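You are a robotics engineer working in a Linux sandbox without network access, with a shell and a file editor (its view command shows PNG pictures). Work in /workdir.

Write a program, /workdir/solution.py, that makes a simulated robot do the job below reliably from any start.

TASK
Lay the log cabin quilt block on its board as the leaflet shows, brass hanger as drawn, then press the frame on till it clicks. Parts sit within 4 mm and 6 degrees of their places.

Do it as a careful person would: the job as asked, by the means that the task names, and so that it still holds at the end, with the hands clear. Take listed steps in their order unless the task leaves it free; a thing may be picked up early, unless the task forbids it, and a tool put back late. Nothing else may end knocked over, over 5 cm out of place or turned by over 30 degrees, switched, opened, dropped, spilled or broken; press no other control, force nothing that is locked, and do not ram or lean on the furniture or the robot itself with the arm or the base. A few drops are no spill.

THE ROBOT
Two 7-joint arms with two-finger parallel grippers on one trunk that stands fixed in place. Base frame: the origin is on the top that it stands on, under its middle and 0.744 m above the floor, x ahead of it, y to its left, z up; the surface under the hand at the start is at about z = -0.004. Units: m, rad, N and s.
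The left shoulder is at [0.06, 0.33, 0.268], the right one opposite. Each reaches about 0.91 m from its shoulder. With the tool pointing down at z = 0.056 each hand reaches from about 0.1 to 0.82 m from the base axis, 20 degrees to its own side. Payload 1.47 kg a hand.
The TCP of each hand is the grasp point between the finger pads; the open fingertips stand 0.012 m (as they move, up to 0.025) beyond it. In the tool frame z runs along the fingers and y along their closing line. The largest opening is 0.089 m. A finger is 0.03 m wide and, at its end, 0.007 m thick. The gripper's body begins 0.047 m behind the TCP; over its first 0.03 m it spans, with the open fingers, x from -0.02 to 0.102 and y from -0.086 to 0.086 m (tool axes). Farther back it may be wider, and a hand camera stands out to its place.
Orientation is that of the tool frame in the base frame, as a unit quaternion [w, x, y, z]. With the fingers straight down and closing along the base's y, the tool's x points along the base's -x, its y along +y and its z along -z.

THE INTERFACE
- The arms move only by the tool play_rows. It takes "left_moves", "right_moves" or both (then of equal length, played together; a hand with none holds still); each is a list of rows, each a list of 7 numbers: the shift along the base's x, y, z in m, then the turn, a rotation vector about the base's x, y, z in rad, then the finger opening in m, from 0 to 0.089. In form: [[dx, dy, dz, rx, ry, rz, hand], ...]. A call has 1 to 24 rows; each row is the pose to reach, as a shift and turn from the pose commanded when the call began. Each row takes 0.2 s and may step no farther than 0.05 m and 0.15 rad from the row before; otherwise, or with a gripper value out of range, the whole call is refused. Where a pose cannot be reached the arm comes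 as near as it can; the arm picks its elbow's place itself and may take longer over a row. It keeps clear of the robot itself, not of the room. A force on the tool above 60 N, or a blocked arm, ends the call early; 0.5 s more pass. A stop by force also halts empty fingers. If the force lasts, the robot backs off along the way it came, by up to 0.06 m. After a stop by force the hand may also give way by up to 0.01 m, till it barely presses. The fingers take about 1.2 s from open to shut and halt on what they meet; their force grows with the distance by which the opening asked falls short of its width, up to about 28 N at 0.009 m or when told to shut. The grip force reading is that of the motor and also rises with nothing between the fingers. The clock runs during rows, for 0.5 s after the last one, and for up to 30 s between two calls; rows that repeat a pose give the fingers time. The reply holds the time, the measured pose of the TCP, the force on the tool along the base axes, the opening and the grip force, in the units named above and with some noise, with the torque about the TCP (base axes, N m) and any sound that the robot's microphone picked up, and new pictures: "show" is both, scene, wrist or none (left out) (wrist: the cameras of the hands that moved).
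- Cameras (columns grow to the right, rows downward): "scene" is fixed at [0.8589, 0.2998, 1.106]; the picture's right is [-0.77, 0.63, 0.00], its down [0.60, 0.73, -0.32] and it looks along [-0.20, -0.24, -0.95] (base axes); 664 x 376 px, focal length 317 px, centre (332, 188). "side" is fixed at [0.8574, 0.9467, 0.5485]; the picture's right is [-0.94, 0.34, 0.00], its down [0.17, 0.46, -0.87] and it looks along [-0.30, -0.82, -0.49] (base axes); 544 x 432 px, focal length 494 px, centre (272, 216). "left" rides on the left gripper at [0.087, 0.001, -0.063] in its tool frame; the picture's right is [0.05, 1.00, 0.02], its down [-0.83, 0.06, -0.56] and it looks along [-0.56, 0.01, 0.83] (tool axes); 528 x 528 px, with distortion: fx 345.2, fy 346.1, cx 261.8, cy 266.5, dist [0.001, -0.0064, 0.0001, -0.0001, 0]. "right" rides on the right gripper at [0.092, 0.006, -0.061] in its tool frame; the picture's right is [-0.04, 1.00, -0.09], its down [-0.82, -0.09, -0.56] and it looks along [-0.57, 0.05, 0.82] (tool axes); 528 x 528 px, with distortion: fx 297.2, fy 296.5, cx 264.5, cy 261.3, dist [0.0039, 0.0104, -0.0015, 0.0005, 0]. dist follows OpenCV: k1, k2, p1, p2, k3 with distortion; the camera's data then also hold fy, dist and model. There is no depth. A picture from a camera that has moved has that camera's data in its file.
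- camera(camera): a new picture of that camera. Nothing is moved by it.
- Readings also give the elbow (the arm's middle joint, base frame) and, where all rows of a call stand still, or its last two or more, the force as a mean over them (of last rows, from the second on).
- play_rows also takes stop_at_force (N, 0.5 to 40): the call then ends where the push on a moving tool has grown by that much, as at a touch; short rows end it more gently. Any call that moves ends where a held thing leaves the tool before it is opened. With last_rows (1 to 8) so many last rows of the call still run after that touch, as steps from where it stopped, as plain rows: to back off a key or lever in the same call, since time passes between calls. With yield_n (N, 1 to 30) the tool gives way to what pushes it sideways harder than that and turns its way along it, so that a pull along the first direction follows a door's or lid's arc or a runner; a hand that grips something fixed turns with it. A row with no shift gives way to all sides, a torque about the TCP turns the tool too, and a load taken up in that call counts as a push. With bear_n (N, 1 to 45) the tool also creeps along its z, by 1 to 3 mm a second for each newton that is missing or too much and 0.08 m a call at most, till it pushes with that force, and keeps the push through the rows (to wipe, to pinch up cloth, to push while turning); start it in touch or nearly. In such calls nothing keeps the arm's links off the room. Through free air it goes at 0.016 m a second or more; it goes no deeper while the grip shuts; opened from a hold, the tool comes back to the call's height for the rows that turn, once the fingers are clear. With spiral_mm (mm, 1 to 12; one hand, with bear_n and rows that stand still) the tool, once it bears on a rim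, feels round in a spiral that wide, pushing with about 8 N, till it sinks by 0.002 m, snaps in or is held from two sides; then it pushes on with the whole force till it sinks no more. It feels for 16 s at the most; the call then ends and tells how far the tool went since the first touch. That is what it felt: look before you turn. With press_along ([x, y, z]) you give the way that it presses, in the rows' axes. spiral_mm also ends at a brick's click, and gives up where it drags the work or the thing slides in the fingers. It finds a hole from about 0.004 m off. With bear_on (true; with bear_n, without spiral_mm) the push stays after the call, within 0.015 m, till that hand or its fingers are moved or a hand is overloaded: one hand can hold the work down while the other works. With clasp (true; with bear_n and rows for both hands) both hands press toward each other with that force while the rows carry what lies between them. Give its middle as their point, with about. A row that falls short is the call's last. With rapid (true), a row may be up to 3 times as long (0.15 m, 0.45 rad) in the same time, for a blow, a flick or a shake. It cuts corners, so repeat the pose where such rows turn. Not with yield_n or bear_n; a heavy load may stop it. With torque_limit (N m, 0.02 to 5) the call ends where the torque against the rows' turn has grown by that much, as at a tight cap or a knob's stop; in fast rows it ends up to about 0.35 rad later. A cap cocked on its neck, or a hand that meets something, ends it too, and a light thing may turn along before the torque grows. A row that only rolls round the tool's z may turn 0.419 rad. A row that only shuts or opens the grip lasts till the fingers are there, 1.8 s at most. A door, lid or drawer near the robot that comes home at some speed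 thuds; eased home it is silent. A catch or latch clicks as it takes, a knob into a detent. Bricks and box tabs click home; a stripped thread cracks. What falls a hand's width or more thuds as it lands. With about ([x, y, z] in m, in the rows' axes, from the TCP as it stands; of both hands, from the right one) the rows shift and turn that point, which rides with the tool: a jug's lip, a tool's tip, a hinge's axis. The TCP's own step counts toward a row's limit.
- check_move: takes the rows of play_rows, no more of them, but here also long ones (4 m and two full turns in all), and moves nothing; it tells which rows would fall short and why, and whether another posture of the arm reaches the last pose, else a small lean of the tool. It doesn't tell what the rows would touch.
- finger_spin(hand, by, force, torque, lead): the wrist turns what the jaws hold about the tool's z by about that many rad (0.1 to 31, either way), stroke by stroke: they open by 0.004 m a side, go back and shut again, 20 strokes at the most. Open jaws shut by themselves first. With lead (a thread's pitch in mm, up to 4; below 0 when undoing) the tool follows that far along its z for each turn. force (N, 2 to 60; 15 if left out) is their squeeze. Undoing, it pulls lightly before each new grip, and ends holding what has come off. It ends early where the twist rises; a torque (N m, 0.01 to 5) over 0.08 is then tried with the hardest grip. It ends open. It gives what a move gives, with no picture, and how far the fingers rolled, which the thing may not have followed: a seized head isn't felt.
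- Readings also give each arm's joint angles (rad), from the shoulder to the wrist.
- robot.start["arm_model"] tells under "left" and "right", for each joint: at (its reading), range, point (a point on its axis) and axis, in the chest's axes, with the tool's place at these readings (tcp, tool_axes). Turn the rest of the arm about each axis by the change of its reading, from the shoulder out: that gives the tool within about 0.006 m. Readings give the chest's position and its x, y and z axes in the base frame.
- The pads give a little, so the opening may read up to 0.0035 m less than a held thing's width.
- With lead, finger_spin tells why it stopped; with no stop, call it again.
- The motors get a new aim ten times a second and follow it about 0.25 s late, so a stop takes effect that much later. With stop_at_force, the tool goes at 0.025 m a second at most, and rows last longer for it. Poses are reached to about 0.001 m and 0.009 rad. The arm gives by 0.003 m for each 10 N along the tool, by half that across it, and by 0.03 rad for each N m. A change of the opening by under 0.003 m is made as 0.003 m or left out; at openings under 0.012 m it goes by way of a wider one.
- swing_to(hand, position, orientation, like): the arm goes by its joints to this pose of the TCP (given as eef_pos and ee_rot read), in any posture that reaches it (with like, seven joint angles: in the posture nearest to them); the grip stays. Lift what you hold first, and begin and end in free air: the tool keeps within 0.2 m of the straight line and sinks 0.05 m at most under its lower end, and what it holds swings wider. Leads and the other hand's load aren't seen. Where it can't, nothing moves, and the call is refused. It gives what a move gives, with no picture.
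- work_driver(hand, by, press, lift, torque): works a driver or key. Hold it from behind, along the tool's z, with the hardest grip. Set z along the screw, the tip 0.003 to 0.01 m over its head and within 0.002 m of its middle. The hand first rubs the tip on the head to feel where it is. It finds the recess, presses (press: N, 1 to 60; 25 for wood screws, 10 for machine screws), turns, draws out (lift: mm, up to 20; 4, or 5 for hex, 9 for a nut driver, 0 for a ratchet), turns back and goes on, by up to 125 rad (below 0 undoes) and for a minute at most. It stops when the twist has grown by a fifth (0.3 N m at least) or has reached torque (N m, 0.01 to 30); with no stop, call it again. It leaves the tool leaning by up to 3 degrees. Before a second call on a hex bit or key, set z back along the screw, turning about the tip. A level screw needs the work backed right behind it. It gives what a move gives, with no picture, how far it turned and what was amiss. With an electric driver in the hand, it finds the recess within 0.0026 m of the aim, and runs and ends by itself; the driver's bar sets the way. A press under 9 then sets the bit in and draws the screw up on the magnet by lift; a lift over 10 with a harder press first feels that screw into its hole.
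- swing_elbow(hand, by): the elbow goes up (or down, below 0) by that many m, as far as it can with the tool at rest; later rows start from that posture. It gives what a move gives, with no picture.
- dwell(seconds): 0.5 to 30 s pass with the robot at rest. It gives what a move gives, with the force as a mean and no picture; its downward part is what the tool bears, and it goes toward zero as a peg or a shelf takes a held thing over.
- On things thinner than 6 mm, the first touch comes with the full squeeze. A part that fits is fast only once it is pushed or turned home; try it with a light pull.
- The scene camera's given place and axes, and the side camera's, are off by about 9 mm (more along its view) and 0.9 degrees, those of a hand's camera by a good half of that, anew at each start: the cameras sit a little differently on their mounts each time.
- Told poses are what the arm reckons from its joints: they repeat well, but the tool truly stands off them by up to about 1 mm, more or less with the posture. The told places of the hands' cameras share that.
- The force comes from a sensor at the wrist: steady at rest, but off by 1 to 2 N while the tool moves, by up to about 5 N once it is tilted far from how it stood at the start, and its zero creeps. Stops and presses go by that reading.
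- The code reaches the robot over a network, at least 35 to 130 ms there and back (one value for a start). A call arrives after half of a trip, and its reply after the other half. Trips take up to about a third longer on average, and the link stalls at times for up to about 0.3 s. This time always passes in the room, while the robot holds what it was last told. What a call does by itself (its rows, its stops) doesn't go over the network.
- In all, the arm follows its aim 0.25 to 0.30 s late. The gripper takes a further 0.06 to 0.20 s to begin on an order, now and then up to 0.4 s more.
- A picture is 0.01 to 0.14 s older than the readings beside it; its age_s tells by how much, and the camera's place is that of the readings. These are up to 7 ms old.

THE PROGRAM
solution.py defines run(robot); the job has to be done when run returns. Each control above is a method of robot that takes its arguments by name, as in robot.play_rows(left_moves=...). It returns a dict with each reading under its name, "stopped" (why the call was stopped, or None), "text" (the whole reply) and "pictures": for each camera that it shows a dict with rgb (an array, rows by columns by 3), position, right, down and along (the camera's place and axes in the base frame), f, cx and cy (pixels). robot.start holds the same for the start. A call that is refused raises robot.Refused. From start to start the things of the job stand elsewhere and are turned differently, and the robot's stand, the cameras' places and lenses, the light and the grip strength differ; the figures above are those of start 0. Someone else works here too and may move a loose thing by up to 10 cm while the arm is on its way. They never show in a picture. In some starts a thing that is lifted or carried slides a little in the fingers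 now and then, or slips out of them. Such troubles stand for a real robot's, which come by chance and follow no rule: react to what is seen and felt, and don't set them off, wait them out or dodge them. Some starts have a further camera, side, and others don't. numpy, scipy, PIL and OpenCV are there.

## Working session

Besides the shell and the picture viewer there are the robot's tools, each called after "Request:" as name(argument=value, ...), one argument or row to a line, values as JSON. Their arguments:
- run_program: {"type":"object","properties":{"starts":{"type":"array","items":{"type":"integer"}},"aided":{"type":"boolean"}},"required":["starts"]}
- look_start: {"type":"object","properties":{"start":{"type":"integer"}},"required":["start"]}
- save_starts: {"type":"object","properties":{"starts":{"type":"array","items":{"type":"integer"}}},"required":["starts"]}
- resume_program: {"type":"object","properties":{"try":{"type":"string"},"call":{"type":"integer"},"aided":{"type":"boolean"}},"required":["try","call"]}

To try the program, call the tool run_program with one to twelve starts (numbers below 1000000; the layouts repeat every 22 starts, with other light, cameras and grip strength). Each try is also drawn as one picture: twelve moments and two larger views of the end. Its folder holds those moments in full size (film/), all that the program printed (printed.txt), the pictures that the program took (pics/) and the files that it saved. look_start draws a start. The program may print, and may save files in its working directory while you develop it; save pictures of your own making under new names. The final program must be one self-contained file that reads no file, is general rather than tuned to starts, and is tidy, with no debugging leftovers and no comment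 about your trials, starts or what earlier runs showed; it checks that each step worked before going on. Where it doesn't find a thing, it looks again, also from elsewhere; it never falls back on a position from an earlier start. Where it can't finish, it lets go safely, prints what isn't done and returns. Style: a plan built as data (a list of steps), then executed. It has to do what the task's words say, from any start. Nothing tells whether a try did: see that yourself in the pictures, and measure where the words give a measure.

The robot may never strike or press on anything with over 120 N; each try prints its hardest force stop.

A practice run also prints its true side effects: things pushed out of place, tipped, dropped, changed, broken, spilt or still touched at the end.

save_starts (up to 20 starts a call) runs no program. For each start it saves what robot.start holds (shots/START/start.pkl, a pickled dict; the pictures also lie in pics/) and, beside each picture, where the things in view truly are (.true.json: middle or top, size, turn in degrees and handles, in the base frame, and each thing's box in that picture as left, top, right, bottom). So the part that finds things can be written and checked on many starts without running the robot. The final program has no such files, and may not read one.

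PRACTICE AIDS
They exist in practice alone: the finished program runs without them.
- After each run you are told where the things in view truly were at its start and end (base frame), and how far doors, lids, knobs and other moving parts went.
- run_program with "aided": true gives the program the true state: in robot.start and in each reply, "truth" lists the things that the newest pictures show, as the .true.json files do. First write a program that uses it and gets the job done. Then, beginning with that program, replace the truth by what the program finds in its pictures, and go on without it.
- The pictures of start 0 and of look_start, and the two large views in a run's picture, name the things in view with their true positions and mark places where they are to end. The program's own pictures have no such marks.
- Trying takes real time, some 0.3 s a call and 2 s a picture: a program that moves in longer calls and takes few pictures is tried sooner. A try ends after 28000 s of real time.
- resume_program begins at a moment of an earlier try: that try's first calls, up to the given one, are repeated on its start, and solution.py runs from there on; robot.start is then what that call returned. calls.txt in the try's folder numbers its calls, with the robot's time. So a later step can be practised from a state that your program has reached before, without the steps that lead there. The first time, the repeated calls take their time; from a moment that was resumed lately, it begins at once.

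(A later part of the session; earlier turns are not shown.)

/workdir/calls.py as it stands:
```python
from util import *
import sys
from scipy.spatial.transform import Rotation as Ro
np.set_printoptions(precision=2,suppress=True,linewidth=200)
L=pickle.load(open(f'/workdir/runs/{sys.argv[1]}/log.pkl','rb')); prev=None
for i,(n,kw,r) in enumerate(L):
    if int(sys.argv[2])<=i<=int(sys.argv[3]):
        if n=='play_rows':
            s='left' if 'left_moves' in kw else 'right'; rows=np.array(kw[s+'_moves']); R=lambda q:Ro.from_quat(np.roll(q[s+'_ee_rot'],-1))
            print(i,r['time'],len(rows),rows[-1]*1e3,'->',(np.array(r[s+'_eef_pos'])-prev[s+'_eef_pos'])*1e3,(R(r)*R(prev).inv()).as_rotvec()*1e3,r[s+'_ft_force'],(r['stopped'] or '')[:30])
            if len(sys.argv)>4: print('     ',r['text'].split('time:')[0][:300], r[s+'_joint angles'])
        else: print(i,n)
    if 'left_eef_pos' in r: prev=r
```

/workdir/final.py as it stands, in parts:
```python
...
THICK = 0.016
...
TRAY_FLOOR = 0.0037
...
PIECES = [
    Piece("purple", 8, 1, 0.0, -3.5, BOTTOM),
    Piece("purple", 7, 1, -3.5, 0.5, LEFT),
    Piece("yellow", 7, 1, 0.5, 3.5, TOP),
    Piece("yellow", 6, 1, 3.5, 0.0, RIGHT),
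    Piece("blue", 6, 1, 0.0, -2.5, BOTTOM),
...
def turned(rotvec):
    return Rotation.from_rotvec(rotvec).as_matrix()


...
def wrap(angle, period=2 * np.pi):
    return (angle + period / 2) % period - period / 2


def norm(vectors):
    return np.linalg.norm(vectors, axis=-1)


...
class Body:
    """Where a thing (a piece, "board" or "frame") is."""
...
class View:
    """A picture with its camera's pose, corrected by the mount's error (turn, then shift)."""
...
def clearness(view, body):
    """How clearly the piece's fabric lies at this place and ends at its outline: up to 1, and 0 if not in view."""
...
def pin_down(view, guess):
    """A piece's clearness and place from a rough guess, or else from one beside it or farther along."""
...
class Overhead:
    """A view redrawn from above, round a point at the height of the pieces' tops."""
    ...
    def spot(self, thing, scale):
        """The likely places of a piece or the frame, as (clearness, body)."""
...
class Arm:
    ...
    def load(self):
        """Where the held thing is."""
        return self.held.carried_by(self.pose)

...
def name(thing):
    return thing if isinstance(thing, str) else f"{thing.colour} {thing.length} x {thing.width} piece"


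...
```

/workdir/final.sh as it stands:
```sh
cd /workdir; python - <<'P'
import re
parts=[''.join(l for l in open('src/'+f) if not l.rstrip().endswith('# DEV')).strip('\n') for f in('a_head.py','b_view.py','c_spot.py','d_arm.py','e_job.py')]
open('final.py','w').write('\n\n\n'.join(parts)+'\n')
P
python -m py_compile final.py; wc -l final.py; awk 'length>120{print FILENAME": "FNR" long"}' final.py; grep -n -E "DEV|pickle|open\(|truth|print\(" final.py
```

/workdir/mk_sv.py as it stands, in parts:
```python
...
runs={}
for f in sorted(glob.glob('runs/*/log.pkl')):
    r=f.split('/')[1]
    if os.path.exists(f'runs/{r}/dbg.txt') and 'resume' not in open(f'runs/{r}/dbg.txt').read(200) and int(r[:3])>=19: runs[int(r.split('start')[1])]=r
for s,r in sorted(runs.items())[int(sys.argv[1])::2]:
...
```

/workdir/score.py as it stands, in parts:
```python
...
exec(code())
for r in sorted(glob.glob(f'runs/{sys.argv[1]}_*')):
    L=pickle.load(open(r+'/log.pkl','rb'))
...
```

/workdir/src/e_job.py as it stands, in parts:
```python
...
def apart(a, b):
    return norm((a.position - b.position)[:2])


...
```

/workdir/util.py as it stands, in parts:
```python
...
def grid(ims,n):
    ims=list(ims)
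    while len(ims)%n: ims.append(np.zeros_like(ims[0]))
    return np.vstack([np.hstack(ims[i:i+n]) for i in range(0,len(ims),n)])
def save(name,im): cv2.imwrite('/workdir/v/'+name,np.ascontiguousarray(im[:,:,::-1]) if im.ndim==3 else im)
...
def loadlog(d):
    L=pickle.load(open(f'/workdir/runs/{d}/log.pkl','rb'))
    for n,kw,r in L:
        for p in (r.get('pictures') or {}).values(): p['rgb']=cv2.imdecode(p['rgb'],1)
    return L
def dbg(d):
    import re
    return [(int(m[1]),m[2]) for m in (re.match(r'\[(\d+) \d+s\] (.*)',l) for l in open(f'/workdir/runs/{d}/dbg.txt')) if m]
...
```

Request:
run_program(
  starts=[104,107,109,8,16,18],
  aided=true,
)

```text
start 104: the program ran to its end; ended at 160 s after 71 calls; force stops 0; side effects: none; picture: runs/037_start104/film.png
truly, at the start (base frame, m): hearth square middle [0.566, -0.149, 0.012], turned -114.0 degrees; quilt strip middle [0.612, 0.76, 0.008], turned 18.0 degrees; quilt strip middle [0.694, 0.486, 0.012], turned 112.0 degrees; quilt strip middle [0.513, 0.026, 0.012], turned -124.0 degrees; quilt strip middle [0.657, -0.014, 0.012], turned 70.0 degrees; quilt strip middle [0.432, -0.092, 0.012], turned 85.0 degrees; quilt strip middle [0.622, -0.148, 0.012], turned -115.0 degrees; quilt strip middle [0.451, 0.039, 0.012], turned -98.0 degrees; quilt strip middle [0.475, -0.121, 0.012], turned 65.0 degrees; quilt strip middle [0.678, 0.645, 0.012], turned 93.0 degrees; quilt strip middle [0.598, -0.044, 0.012], turned -97.0 degrees; quilt strip middle [0.645, 0.531, 0.012], turned -83.0 degrees; quilt strip middle [0.543, -0.046, 0.012], turned -98.0 degrees; block frame middle [0.495, 0.562, 0.015], turned 7.0 degrees; strip tray middle [0.537, -0.059, 0.006], turned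 79.0 degrees; backing board middle [0.599, 0.239, 0.009], turned 71.0 degrees
truly, at the end (base frame, m): hearth square middle [0.566, -0.149, 0.012], turned -114.0 degrees; quilt strip middle [0.612, 0.76, 0.008], turned 18.0 degrees; quilt strip middle [0.694, 0.486, 0.012], turned 112.0 degrees; quilt strip middle [0.513, 0.026, 0.012], turned -124.0 degrees; quilt strip middle [0.657, -0.014, 0.012], turned 70.0 degrees; quilt strip middle [0.432, -0.092, 0.012], turned 85.0 degrees; quilt strip middle [0.622, -0.148, 0.012], turned -115.0 degrees; quilt strip middle [0.451, 0.039, 0.012], turned -98.0 degrees; quilt strip middle [0.475, -0.121, 0.012], turned 65.0 degrees; quilt strip middle [0.678, 0.645, 0.012], turned 93.0 degrees; quilt strip middle [0.598, -0.044, 0.012], turned -97.0 degrees; quilt strip middle [0.645, 0.531, 0.012], turned -83.0 degrees; quilt strip middle [0.543, -0.046, 0.012], turned -98.0 degrees; block frame middle [0.495, 0.562, 0.015], turned 7.0 degrees; backing board middle [0.6, 0.239, 0.009], turned 71.0 degrees; strip tray middle [0.537, -0.059, 0.006], turned 79.0 degrees
MB 425 real 369 0 [71 160s] The block is laid and the frame has clicked on.

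start 107: the program ran to its end; ended at 154 s after 70 calls; force stops 0; side effects: none; picture: runs/037_start107/film.png
truly, at the start (base frame, m): hearth square middle [0.281, -0.669, 0.008], turned -96.0 degrees; quilt strip middle [0.346, 0.273, 0.005], turned -179.0 degrees; quilt strip middle [0.221, -0.486, 0.008], turned -91.0 degrees; quilt strip middle [0.345, 0.023, 0.009], turned -88.0 degrees; quilt strip middle [0.351, -0.481, 0.008], turned 83.0 degrees; quilt strip middle [0.145, -0.601, 0.008], turned 93.0 degrees; quilt strip middle [0.165, -0.482, 0.008], turned -66.0 degrees; quilt strip middle [0.344, -0.643, 0.008], turned 75.0 degrees; quilt strip middle [0.207, -0.595, 0.008], turned 78.0 degrees; quilt strip middle [0.329, 0.142, 0.009], turned -66.0 degrees; quilt strip middle [0.295, -0.51, 0.008], turned 83.0 degrees; quilt strip middle [0.297, 0.063, 0.009], turned -81.0 degrees; quilt strip middle [0.252, -0.554, 0.008], turned -97.0 degrees; block frame middle [0.16, 0.086, 0.012], turned -86.0 degrees; backing board middle [0.291, -0.215, 0.007], turned 125.0 degrees; leaflet middle [-0.077, -0.618, 0.13], turned 88.0 degrees
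truly, at the end (base frame, m): hearth square middle [0.281, -0.669, 0.008], turned -96.0 degrees; quilt strip middle [0.346, 0.273, 0.005], turned -179.0 degrees; quilt strip middle [0.221, -0.486, 0.008], turned -91.0 degrees; quilt strip middle [0.345, 0.023, 0.009], turned -88.0 degrees; quilt strip middle [0.351, -0.481, 0.008], turned 83.0 degrees; quilt strip middle [0.145, -0.601, 0.008], turned 93.0 degrees; quilt strip middle [0.165, -0.482, 0.008], turned -66.0 degrees; quilt strip middle [0.344, -0.643, 0.008], turned 75.0 degrees; quilt strip middle [0.207, -0.595, 0.008], turned 78.0 degrees; quilt strip middle [0.329, 0.142, 0.009], turned -66.0 degrees; quilt strip middle [0.295, -0.51, 0.008], turned 83.0 degrees; quilt strip middle [0.297, 0.063, 0.009], turned -81.0 degrees; quilt strip middle [0.252, -0.554, 0.008], turned -97.0 degrees; block frame middle [0.16, 0.086, 0.012], turned -86.0 degrees; backing board middle [0.291, -0.215, 0.007], turned 125.0 degrees; strip tray middle [0.252, -0.554, 0.003], turned 83.0 degrees
MB 424 real 378 0 [70 154s] The block is laid and the frame has clicked on.

start 109: the program ran to its end; ended at 160 s after 72 calls; force stops 0; side effects: none; picture: runs/037_start109/film.png
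truly, at the start (base frame, m): hearth square middle [0.653, -0.177, 0.003], turned -82.0 degrees; quilt strip middle [0.591, 0.765, -0.001], turned 16.0 degrees; quilt strip middle [0.626, 0.462, 0.003], turned -79.0 degrees; quilt strip middle [0.508, -0.024, 0.003], turned 101.0 degrees; quilt strip middle [0.67, -0.024, 0.003], turned -90.0 degrees; quilt strip middle [0.502, -0.188, 0.003], turned -68.0 degrees; quilt strip middle [0.701, -0.127, 0.003], turned 117.0 degrees; quilt strip middle [0.46, -0.034, 0.003], turned -80.0 degrees; quilt strip middle [0.596, 0.633, 0.003], turned 112.0 degrees; quilt strip middle [0.556, -0.12, 0.003], turned -68.0 degrees; quilt strip middle [0.567, 0.5, 0.003], turned 82.0 degrees; quilt strip middle [0.624, -0.036, 0.003], turned 100.0 degrees; quilt strip middle [0.595, -0.064, 0.003], turned -81.0 degrees; block frame middle [0.432, 0.551, 0.006], turned -86.0 degrees; leaflet middle [0.253, -0.171, 0.124], turned 86.0 degrees; strip tray middle [0.583, -0.084, -0.003], turned 99.0 degrees
truly, at the end (base frame, m): hearth square middle [0.653, -0.177, 0.003], turned -82.0 degrees; quilt strip middle [0.591, 0.765, -0.001], turned 16.0 degrees; quilt strip middle [0.626, 0.462, 0.003], turned -79.0 degrees; quilt strip middle [0.508, -0.024, 0.003], turned 101.0 degrees; quilt strip middle [0.67, -0.024, 0.003], turned -90.0 degrees; quilt strip middle [0.502, -0.188, 0.003], turned -68.0 degrees; quilt strip middle [0.701, -0.127, 0.003], turned 117.0 degrees; quilt strip middle [0.46, -0.034, 0.003], turned -80.0 degrees; quilt strip middle [0.596, 0.633, 0.003], turned 112.0 degrees; quilt strip middle [0.556, -0.12, 0.003], turned -68.0 degrees; quilt strip middle [0.567, 0.5, 0.003], turned 82.0 degrees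; quilt strip middle [0.624, -0.036, 0.003], turned 100.0 degrees; quilt strip middle [0.595, -0.064, 0.003], turned -81.0 degrees; block frame middle [0.432, 0.551, 0.006], turned -86.0 degrees; backing board middle [0.466, 0.232, 0.001], turned 58.0 degrees; strip tray middle [0.583, -0.084, -0.003], turned 99.0 degrees
MB 428 real 366 0 [72 160s] The block is laid and the frame has clicked on.

start 8: the program ran to its end; ended at 159 s after 71 calls; force stops 0; side effects: none; picture: runs/037_start8/film.png
truly, at the start (base frame, m): hearth square middle [0.575, -0.185, 0.008], turned 1.0 degrees; quilt strip middle [0.549, 0.712, 0.004], turned -13.0 degrees; quilt strip middle [0.698, 0.417, 0.008], turned 74.0 degrees; quilt strip middle [0.503, 0.007, 0.008], turned -85.0 degrees; quilt strip middle [0.649, -0.068, 0.008], turned -115.0 degrees; quilt strip middle [0.447, -0.159, 0.008], turned -1.0 degrees; quilt strip middle [0.455, -0.008, 0.008], turned 101.0 degrees; quilt strip middle [0.627, -0.167, 0.008], turned 82.0 degrees; quilt strip middle [0.69, 0.572, 0.008], turned -87.0 degrees; quilt strip middle [0.486, -0.251, 0.004], turned -3.0 degrees; quilt strip middle [0.64, 0.471, 0.008], turned -98.0 degrees; quilt strip middle [0.606, -0.084, 0.008], turned -116.0 degrees; quilt strip middle [0.536, -0.095, 0.008], turned -104.0 degrees; block frame middle [0.51, 0.515, 0.011], turned -95.0 degrees; leaflet middle [0.235, -0.161, 0.129], turned 86.0 degrees; backing board middle [0.562, 0.242, 0.006], turned 70.0 degrees
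truly, at the end (base frame, m): hearth square middle [0.575, -0.185, 0.008], turned 1.0 degrees; quilt strip middle [0.549, 0.712, 0.004], turned -13.0 degrees; quilt strip middle [0.698, 0.417, 0.008], turned 74.0 degrees; quilt strip middle [0.503, 0.007, 0.008], turned -85.0 degrees; quilt strip middle [0.649, -0.068, 0.008], turned -115.0 degrees; quilt strip middle [0.447, -0.159, 0.008], turned -1.0 degrees; quilt strip middle [0.455, -0.008, 0.008], turned 101.0 degrees; quilt strip middle [0.627, -0.167, 0.008], turned 82.0 degrees; quilt strip middle [0.69, 0.572, 0.008], turned -87.0 degrees; quilt strip middle [0.486, -0.251, 0.004], turned -3.0 degrees; quilt strip middle [0.64, 0.471, 0.008], turned -98.0 degrees; quilt strip middle [0.606, -0.084, 0.008], turned -116.0 degrees; quilt strip middle [0.536, -0.095, 0.008], turned -104.0 degrees; block frame middle [0.51, 0.515, 0.011], turned -95.0 degrees; backing board middle [0.563, 0.242, 0.006], turned 70.0 degrees; strip tray middle [0.545, -0.094, 0.003], turned 79.0 degrees
MB 420 real 389 0 [71 159s] The block is laid and the frame has clicked on.

start 16: the program ran to its end; ended at 163 s after 72 calls; force stops 0; side effects: none; picture: runs/037_start16/film.png
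truly, at the start (base frame, m): hearth square middle [0.566, -0.149, 0.012], turned -114.0 degrees; quilt strip middle [0.612, 0.76, 0.008], turned 18.0 degrees; quilt strip middle [0.694, 0.488, 0.012], turned 112.0 degrees; quilt strip middle [0.513, 0.026, 0.012], turned -124.0 degrees; quilt strip middle [0.657, -0.014, 0.012], turned 70.0 degrees; quilt strip middle [0.432, -0.092, 0.012], turned 85.0 degrees; quilt strip middle [0.622, -0.148, 0.012], turned -115.0 degrees; quilt strip middle [0.451, 0.038, 0.012], turned -98.0 degrees; quilt strip middle [0.475, -0.121, 0.012], turned 65.0 degrees; quilt strip middle [0.678, 0.645, 0.012], turned 93.0 degrees; quilt strip middle [0.598, -0.044, 0.012], turned -97.0 degrees; quilt strip middle [0.645, 0.531, 0.012], turned -83.0 degrees; quilt strip middle [0.543, -0.046, 0.012], turned -98.0 degrees; block frame middle [0.495, 0.562, 0.015], turned 7.0 degrees; leaflet middle [0.232, 0.002, 0.133], turned 73.0 degrees; strip tray middle [0.537, -0.059, 0.006], turned 79.0 degrees
truly, at the end (base frame, m): hearth square middle [0.566, -0.149, 0.012], turned -114.0 degrees; quilt strip middle [0.612, 0.76, 0.008], turned 18.0 degrees; quilt strip middle [0.694, 0.488, 0.012], turned 112.0 degrees; quilt strip middle [0.513, 0.026, 0.012], turned -124.0 degrees; quilt strip middle [0.657, -0.014, 0.012], turned 70.0 degrees; quilt strip middle [0.432, -0.092, 0.012], turned 85.0 degrees; quilt strip middle [0.622, -0.148, 0.012], turned -115.0 degrees; quilt strip middle [0.451, 0.038, 0.012], turned -98.0 degrees; quilt strip middle [0.475, -0.121, 0.012], turned 65.0 degrees; quilt strip middle [0.678, 0.645, 0.012], turned 93.0 degrees; quilt strip middle [0.598, -0.044, 0.012], turned -97.0 degrees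; quilt strip middle [0.645, 0.531, 0.012], turned -83.0 degrees; quilt strip middle [0.543, -0.046, 0.012], turned -98.0 degrees; block frame middle [0.495, 0.562, 0.015], turned 7.0 degrees; backing board middle [0.599, 0.239, 0.009], turned 71.0 degrees; strip tray middle [0.537, -0.059, 0.006], turned 79.0 degrees
MB 423 real 338 0 [72 163s] The block is laid and the frame has clicked on.

start 18: the program ran to its end; ended at 167 s after 72 calls; force stops 0; side effects: none; picture: runs/037_start18/film.png
truly, at the start (base frame, m): hearth square middle [0.577, -0.162, 0.005], turned -116.0 degrees; quilt strip middle [0.542, 0.613, 0.005], turned 99.0 degrees; quilt strip middle [0.462, -0.008, 0.005], turned -76.0 degrees; quilt strip middle [0.571, 0.446, 0.005], turned 90.0 degrees; quilt strip middle [0.401, -0.138, 0.005], turned -93.0 degrees; quilt strip middle [0.619, -0.016, 0.005], turned 90.0 degrees; quilt strip middle [0.426, -0.025, 0.005], turned 98.0 degrees; quilt strip middle [0.636, -0.127, 0.005], turned 81.0 degrees; quilt strip middle [0.474, -0.12, 0.005], turned -94.0 degrees; quilt strip middle [0.584, 0.563, 0.005], turned -84.0 degrees; quilt strip middle [0.561, -0.043, 0.005], turned -84.0 degrees; quilt strip middle [0.53, 0.496, 0.005], turned -89.0 degrees; quilt strip middle [0.524, -0.079, 0.005], turned -89.0 degrees; block frame middle [0.405, 0.532, 0.008], turned -89.0 degrees; strip tray middle [0.524, -0.079, -0.002], turned 91.0 degrees; leaflet middle [0.249, -0.178, 0.124], turned 95.0 degrees
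truly, at the end (base frame, m): hearth square middle [0.577, -0.162, 0.005], turned -116.0 degrees; quilt strip middle [0.542, 0.613, 0.005], turned 99.0 degrees; quilt strip middle [0.462, -0.008, 0.005], turned -76.0 degrees; quilt strip middle [0.571, 0.446, 0.005], turned 90.0 degrees; quilt strip middle [0.401, -0.138, 0.005], turned -93.0 degrees; quilt strip middle [0.619, -0.016, 0.005], turned 90.0 degrees; quilt strip middle [0.426, -0.025, 0.005], turned 98.0 degrees; quilt strip middle [0.636, -0.127, 0.005], turned 81.0 degrees; quilt strip middle [0.474, -0.12, 0.005], turned -94.0 degrees; quilt strip middle [0.584, 0.563, 0.005], turned -84.0 degrees; quilt strip middle [0.561, -0.043, 0.005], turned -84.0 degrees; quilt strip middle [0.53, 0.496, 0.005], turned -89.0 degrees; quilt strip middle [0.524, -0.079, 0.005], turned -89.0 degrees; block frame middle [0.405, 0.532, 0.008], turned -89.0 degrees; backing board middle [0.506, 0.237, 0.002], turned 107.0 degrees; strip tray middle [0.524, -0.079, -0.002], turned 91.0 degrees
MB 419 real 357 0 [72 166s] The block is laid and the frame has clicked on.
```

```bash
cd /workdir && sh final.sh >/dev/null; cat > t_pl.py <<'E'
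"t_pl.py RUNGLOB: the places of the first survey against the truth"
from util import *
import sys,re
from final import *
for r in sorted(glob.glob(f'runs/{sys.argv[1]}_*')):
    L=pickle.load(open(r+'/log.pkl','rb')); T=L[0][2]['truth']
    P=[t for t in T if t['name'] in('hearth square','quilt strip')][::-1]+[t for t in T if t['name']=='block frame']
    D=dbg(r[5:]); first=min(i for i,t in D if t.strip().startswith('place')); out=[]
    for th,t in zip([*PIECES,'frame'],P):
        F=[(float(x.split('[')[0].split()[-1]),np.array(x.split('[')[1].rstrip(']').split(),float)) for i,x in D if i==first and x.strip().startswith('place '+name(th))]
        if not F or F[0][0]<.75 or norm((F[0][1]-t['centre'])[:2])>.012 or len(F)>1 and F[1][0]>.2: out.append(name(th).replace(' piece','')+':'+' '.join(f"{s}({norm((p-t['centre'])[:2])*1e3:.0f}mm)" for s,p in F))
    print(r[5:],[x[6:10] for i,x in D if x.startswith('board')],'; '.join(out))
E
python t_pl.py 037; sed -i 's/int(r\[:3\])>=19/int(r[:3])>=37/; s/if n==.camera.\]\[:6\]/if n=="camera"][:10]/' mk_sv.py; mv sv sv_old; mkdir sv; export OMP_NUM_THREADS=1 OPENBLAS_NUM_THREADS=1; (python mk_sv.py 0 > sv0.log 2>&1 &) ; (python mk_sv.py 1 > sv1.log 2>&1 &); python calls.py 037_start104 36 60
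```

```text
037_start104 ['0.93'] cream 2 x 1:0.44(1mm)
037_start107 ['0.89'] purple 8 x 1:; purple 7 x 1:0.99(1mm) 0.29(609mm); blue 6 x 1:0.09(144mm); pink 4 x 1:; red 2 x 2:; frame:
037_start109 ['1.18'] 
037_start16 ['1.03'] 
037_start18 ['1.11'] frame:0.68(0mm)
037_start8 ['0.95'] blue 6 x 1:0.76(1mm) 0.4(731mm); cream 2 x 1:
36 swing_to
37 swing_to
38 swing_to
39 66.3 6 [   0.    0. -142.    0.    0.    0.   89.] -> [   0.     0.  -142.6] [0. 0. 0.] [-0.2, 0.2, -0.2] 
40 camera
41 71.7 8 [  5.76 -18.51 -80.     0.     0.   801.57  89.  ] -> [  5.  -18.7 -80.2] [  2.26   0.18 802.94] [0.0, -0.1, -0.2] 
42 camera
43 76.3 15 [  -44.15    -2.51   -50.      -0.      -0.   -1805.55    89.  ] -> [-43.8  -2.3 -49.9] [    3.66     0.05 -1808.21] [0.3, 0.0, -0.3] 
44 camera
45 84.0 11 [    5.01   -87.53   110.       0.       0.   -1193.52    89.  ] -> [  4.9 -87.2 110.4] [    2.12     1.76 -1187.54] [-0.2, -0.2, -0.2] 
46 camera
47 90.6 8 [  25.87   66.9   -90.      0.      0.   -805.91   89.  ] -> [ 26.1  66.  -90.1] [   1.37    5.97 -808.18] [0.0, -0.2, -0.4] 
48 camera
49 97.4 8 [   6.89  -76.21   90.      0.      0.   -804.49   89.  ] -> [  7.1 -75.5  89.8] [  -0.45   -6.33 -805.06] [0.0, 0.1, -0.4] 
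50 camera
51 104.8 17 [ -11.29   67.   -126.7     0.      0.   2294.96   89.  ] -> [ -11.3   66.5 -126.8] [   2.95    0.55 2293.2 ] [0.2, -0.2, -0.2] 
52 107.2 3 [0. 0. 0. 0. 0. 0. 0.] -> [0.2 0.2 0.1] [ 1.81 -2.17 -2.  ] [0.1, -0.3, -0.3] 
53 109.0 1 [ -0.   0. -30.   0.   0.  -0.   0.] -> [ -0.5  -0.1 -29.9] [0. 0. 0.] [-0.1, -0.1, 0.0] 
54 111.3 13 [  0.   0. -50.   0.   0.   0.   0.] -> [ -0.3  -0.4 -25.2] [0. 0. 0.] [-0.3, 0.2, 0.1] stopped in row 8 (left hand): 
55 112.5 1 [ 0.    0.   33.89  0.    0.    0.    0.  ] -> [ 0.7  0.  34.1] [-1.99  0.18  2.  ] [0.0, -0.1, -0.5] 
56 114.8 8 [  0.   0. 310.   0.   0.   0.   0.] -> [ -0.5   0.5 309.7] [-0.18 -1.99 -1.99] [0.0, 0.2, -0.6] 
57 swing_to
58 swing_to
59 swing_to
60 130.0 6 [  46.9    53.9  -141.54    0.      0.      0.     89.  ] -> [  47.6   53.8 -142. ] [0. 0. 0.] [-0.1, -0.2, 0.1] 
```

```bash
cd /workdir && python - <<'E'
from util import *
ims=[]
for r,sel in(('037_start107',range(10)),('037_start8',range(2))):
    L=loadlog(r); C=[q['pictures'][kw['camera']]['rgb'] for n,kw,q in L if n=='camera']
    ims+=[cv2.resize(C[k],(400,400),interpolation=cv2.INTER_AREA) for k in sel]
save('a.png',grid(ims,4))
E
```

```text
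(no output)
```

View /workdir/v/a.png

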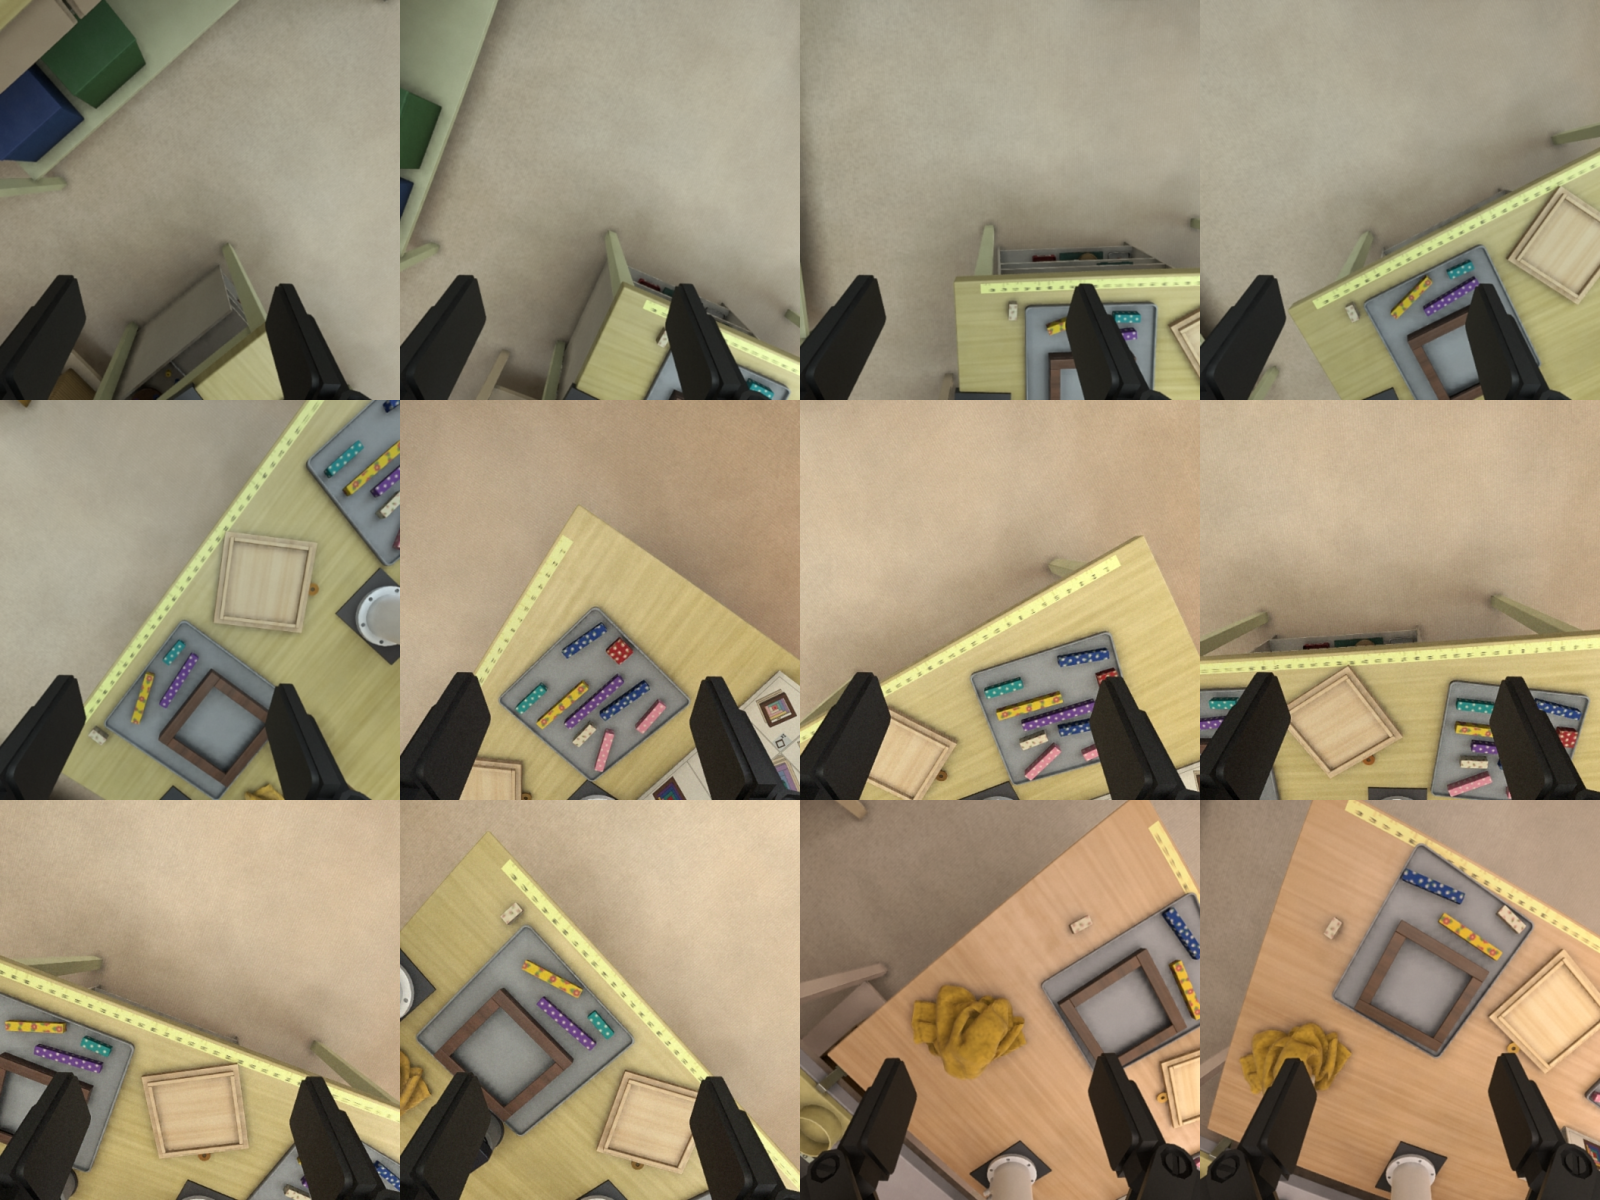

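```bash
cd /workdir && pkill -f mk_sv.py; cat > t_sup.py <<'E'
from util import *
import sys,final as S
from final import *
cv2.setNumThreads(1)
for f in sorted(glob.glob('sv_old/*.pkl'),key=lambda f:int(f.split('/')[1][:-4]))[int(sys.argv[1])::2]:
    d=pickle.load(open(f,'rb')); V=d['V']
    for th,t in zip(PIECES,d['P']):
        if th.colour not in('cream','red') : continue
        for k,s,b in d['found']:
            if b.thing!=th or s<.4: continue
            true=norm((b.position-t['centre'])[:2])<.015; o=[]
            for j,v in enumerate(V):
                if j!=k and clearness(v,b):
                    s2,b2=pin_down(v,b); o.append((round(s2,2),round(apart(b,b2)*1e3),round(wrap(b.yaw-b2.yaw,np.pi/2),2),round(norm(v.eye-V[k].eye),2)))
            if not true or not o or max(o)[0]<.85: print(f[7:-4],name(th),'TRUE' if true else 'false',round(s,2),b.position[:2].round(2),[tuple(map(float,x)) for x in o],flush=True)
E
export OMP_NUM_THREADS=1 OPENBLAS_NUM_THREADS=1; python t_sup.py 0 > a.log & python t_sup.py 1 > b.log; wait; cat a.log b.log | grep TRUE; cat a.log b.log | grep -c false;  cat a.log b.log | grep false | grep -c '\[\]'; cat a.log b.log | grep false | grep -E "\((0\.[2-9]|1\.0)"; python - <<'E'
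from util import *
from final import *
L=loadlog('037_start8'); C=[q['pictures'][kw['camera']] for n,kw,q in L if n=='camera']
ck=pickle.load(open(sorted(glob.glob('runs/037_start8/ck*'))[0],'rb')); sc=ck['board'][3]; tb=ck['board'][1][2]
for p in C[:3]:
    v=View(p,ck['arms'][0][0]); c=np.array([.549,.712,tb+TRAY_FLOOR+THICK*sc]); o=Overhead(v,c,.36)
    print([(round(s,2),b.position.round(3),round(b.yaw,2)) for s,b in o.spot(PIECES[11],sc)], pin_down(v,Body(PIECES[11],np.array([.549,.712,.004]),turned(Z*-.227),sc))[0])
E
```

```text
0 cream 3 x 1 piece TRUE 1.0 [0.64 0.26] []
9 cream 2 x 1 piece TRUE 0.86 [0.61 0.64] []
19 red 2 x 2 piece TRUE 1.0 [ 0.28 -0.67] []
19 red 2 x 2 piece TRUE 1.0 [ 0.28 -0.67] []
21 cream 2 x 1 piece TRUE 0.98 [0.59 0.77] []
23 red 2 x 2 piece TRUE 1.0 [ 0.64 -0.3 ] []
1 red 2 x 2 piece TRUE 0.99 [ 0.64 -0.3 ] []
8 cream 3 x 1 piece TRUE 0.98 [0.7  0.42] [(0.82, 2.0, -0.0, 0.4)]
8 cream 2 x 1 piece TRUE 0.56 [0.55 0.71] []
12 cream 2 x 1 piece TRUE 0.99 [0.59 0.65] []
16 cream 2 x 1 piece TRUE 0.92 [0.61 0.76] []
18 cream 2 x 1 piece TRUE 1.0 [0.54 0.61] []
20 cream 3 x 1 piece TRUE 0.94 [0.7  0.24] []
20 cream 2 x 1 piece TRUE 0.89 [0.64 0.51] [(0.82, 1.0, 0.05, 0.39)]
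78
6
2 cream 3 x 1 piece false 0.62 [ 0.24 -0.25] [(-0.45, 29.0, -0.17, 0.58), (0.28, 15.0, -0.01, 0.4), (-0.33, 20.0, -0.24, 0.75)]
19 cream 3 x 1 piece false 0.44 [ 0.12 -0.33] [(0.28, 10.0, -0.15, 0.57), (0.36, 3.0, 0.02, 0.25), (0.37, 4.0, -0.01, 0.17)]
19 cream 3 x 1 piece false 0.47 [ 0.08 -0.28] [(0.3, 15.0, 0.21, 0.57), (0.27, 17.0, -0.24, 0.25), (0.35, 6.0, -0.18, 0.17)]
19 cream 2 x 1 piece false 0.53 [0.11 0.35] [(0.36, 1.0, -0.01, 0.4)]
19 cream 2 x 1 piece false 0.4 [ 0.22 -0.49] [(0.22, 3.0, 0.01, 0.4), (0.9, 1.0, 0.0, 0.4)]
23 cream 3 x 1 piece false 0.41 [ 0.73 -0.47] [(0.26, 15.0, 0.0, 0.4)]
23 cream 2 x 1 piece false 0.45 [ 0.17 -0.11] [(0.35, 12.0, 0.44, 0.18)]
4 cream 2 x 1 piece false 0.42 [ 0.13 -0.15] [(0.36, 17.0, -0.04, 0.18)]
6 cream 2 x 1 piece false 0.45 [ 0.19 -0.03] [(0.35, 19.0, -0.05, 0.17)]
6 cream 2 x 1 piece false 0.73 [ 0.15 -0.32] [(0.23, 11.0, -0.43, 0.58), (-1.01, 15.0, -0.25, 0.4), (0.01, 14.0, -0.5, 0.75)]
10 red 2 x 2 piece false 0.59 [ 0.18 -0.  ] [(0.47, 14.0, -0.17, 0.18)]
10 red 2 x 2 piece false 0.95 [ 0.62 -0.28] [(0.78, 9.0, 0.02, 0.4)]
10 red 2 x 2 piece false 0.95 [ 0.62 -0.28] [(0.78, 9.0, 0.02, 0.4)]
10 red 2 x 2 piece false 0.49 [ 0.18 -0.02] [(0.54, 14.0, 0.28, 0.18)]
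14 cream 2 x 1 piece false 0.46 [ 0.2  -0.07] [(0.24, 2.0, -0.1, 0.18)]
14 cream 2 x 1 piece false 0.44 [ 0.26 -0.29] [(-0.01, 20.0, 0.48, 0.25), (-0.1, 19.0, -0.24, 0.4), (0.2, 18.0, 0.2, 0.4)]
16 cream 2 x 1 piece false 0.99 [0.22 0.12] [(0.03, 15.0, 0.52, 0.4), (0.24, 12.0, -0.01, 0.25)]
18 cream 3 x 1 piece false 0.45 [ 0.34 -0.35] [(0.28, 13.0, -0.21, 0.25), (0.1, 3.0, -0.19, 0.4)]
20 cream 3 x 1 piece false 0.42 [ 0.22 -0.3 ] [(0.36, 8.0, -0.08, 0.4), (0.01, 27.0, 0.25, 0.75)]
22 cream 2 x 1 piece false 0.58 [ 0.2  -0.18] [(-0.81, 18.0, 0.2, 0.18), (0.2, 13.0, -0.18, 0.4)]
[(0.09, array([0.609, 0.418, 0.008]), 1.47), (-0.06, array([0.743, 0.748, 0.01 ]), 1.77), (0.06, array([0.735, 0.653, 0.01 ]), 1.01), (-0.06, array([0.746, 0.68 , 0.007]), 1.51)] 0.5251940847062188
[(0.11, array([0.696, 0.408, 0.007]), 1.29), (0.15, array([0.736, 0.49 , 0.009]), 1.41), (0.81, array([0.548, 0.713, 0.003]), -0.2), (0.09, array([0.739, 0.514, 0.009]), 1.16)] 0.8187167137985069
[(0.97, array([0.549, 0.71 , 0.007]), 2.92), (0.1, array([0.696, 0.41 , 0.005]), 1.28), (0.01, array([0.701, 0.426, 0.008]), 1.29), (-0.01, array([0.433, 0.65 , 0.008]), 1.38)] 0.9794845955204553
```

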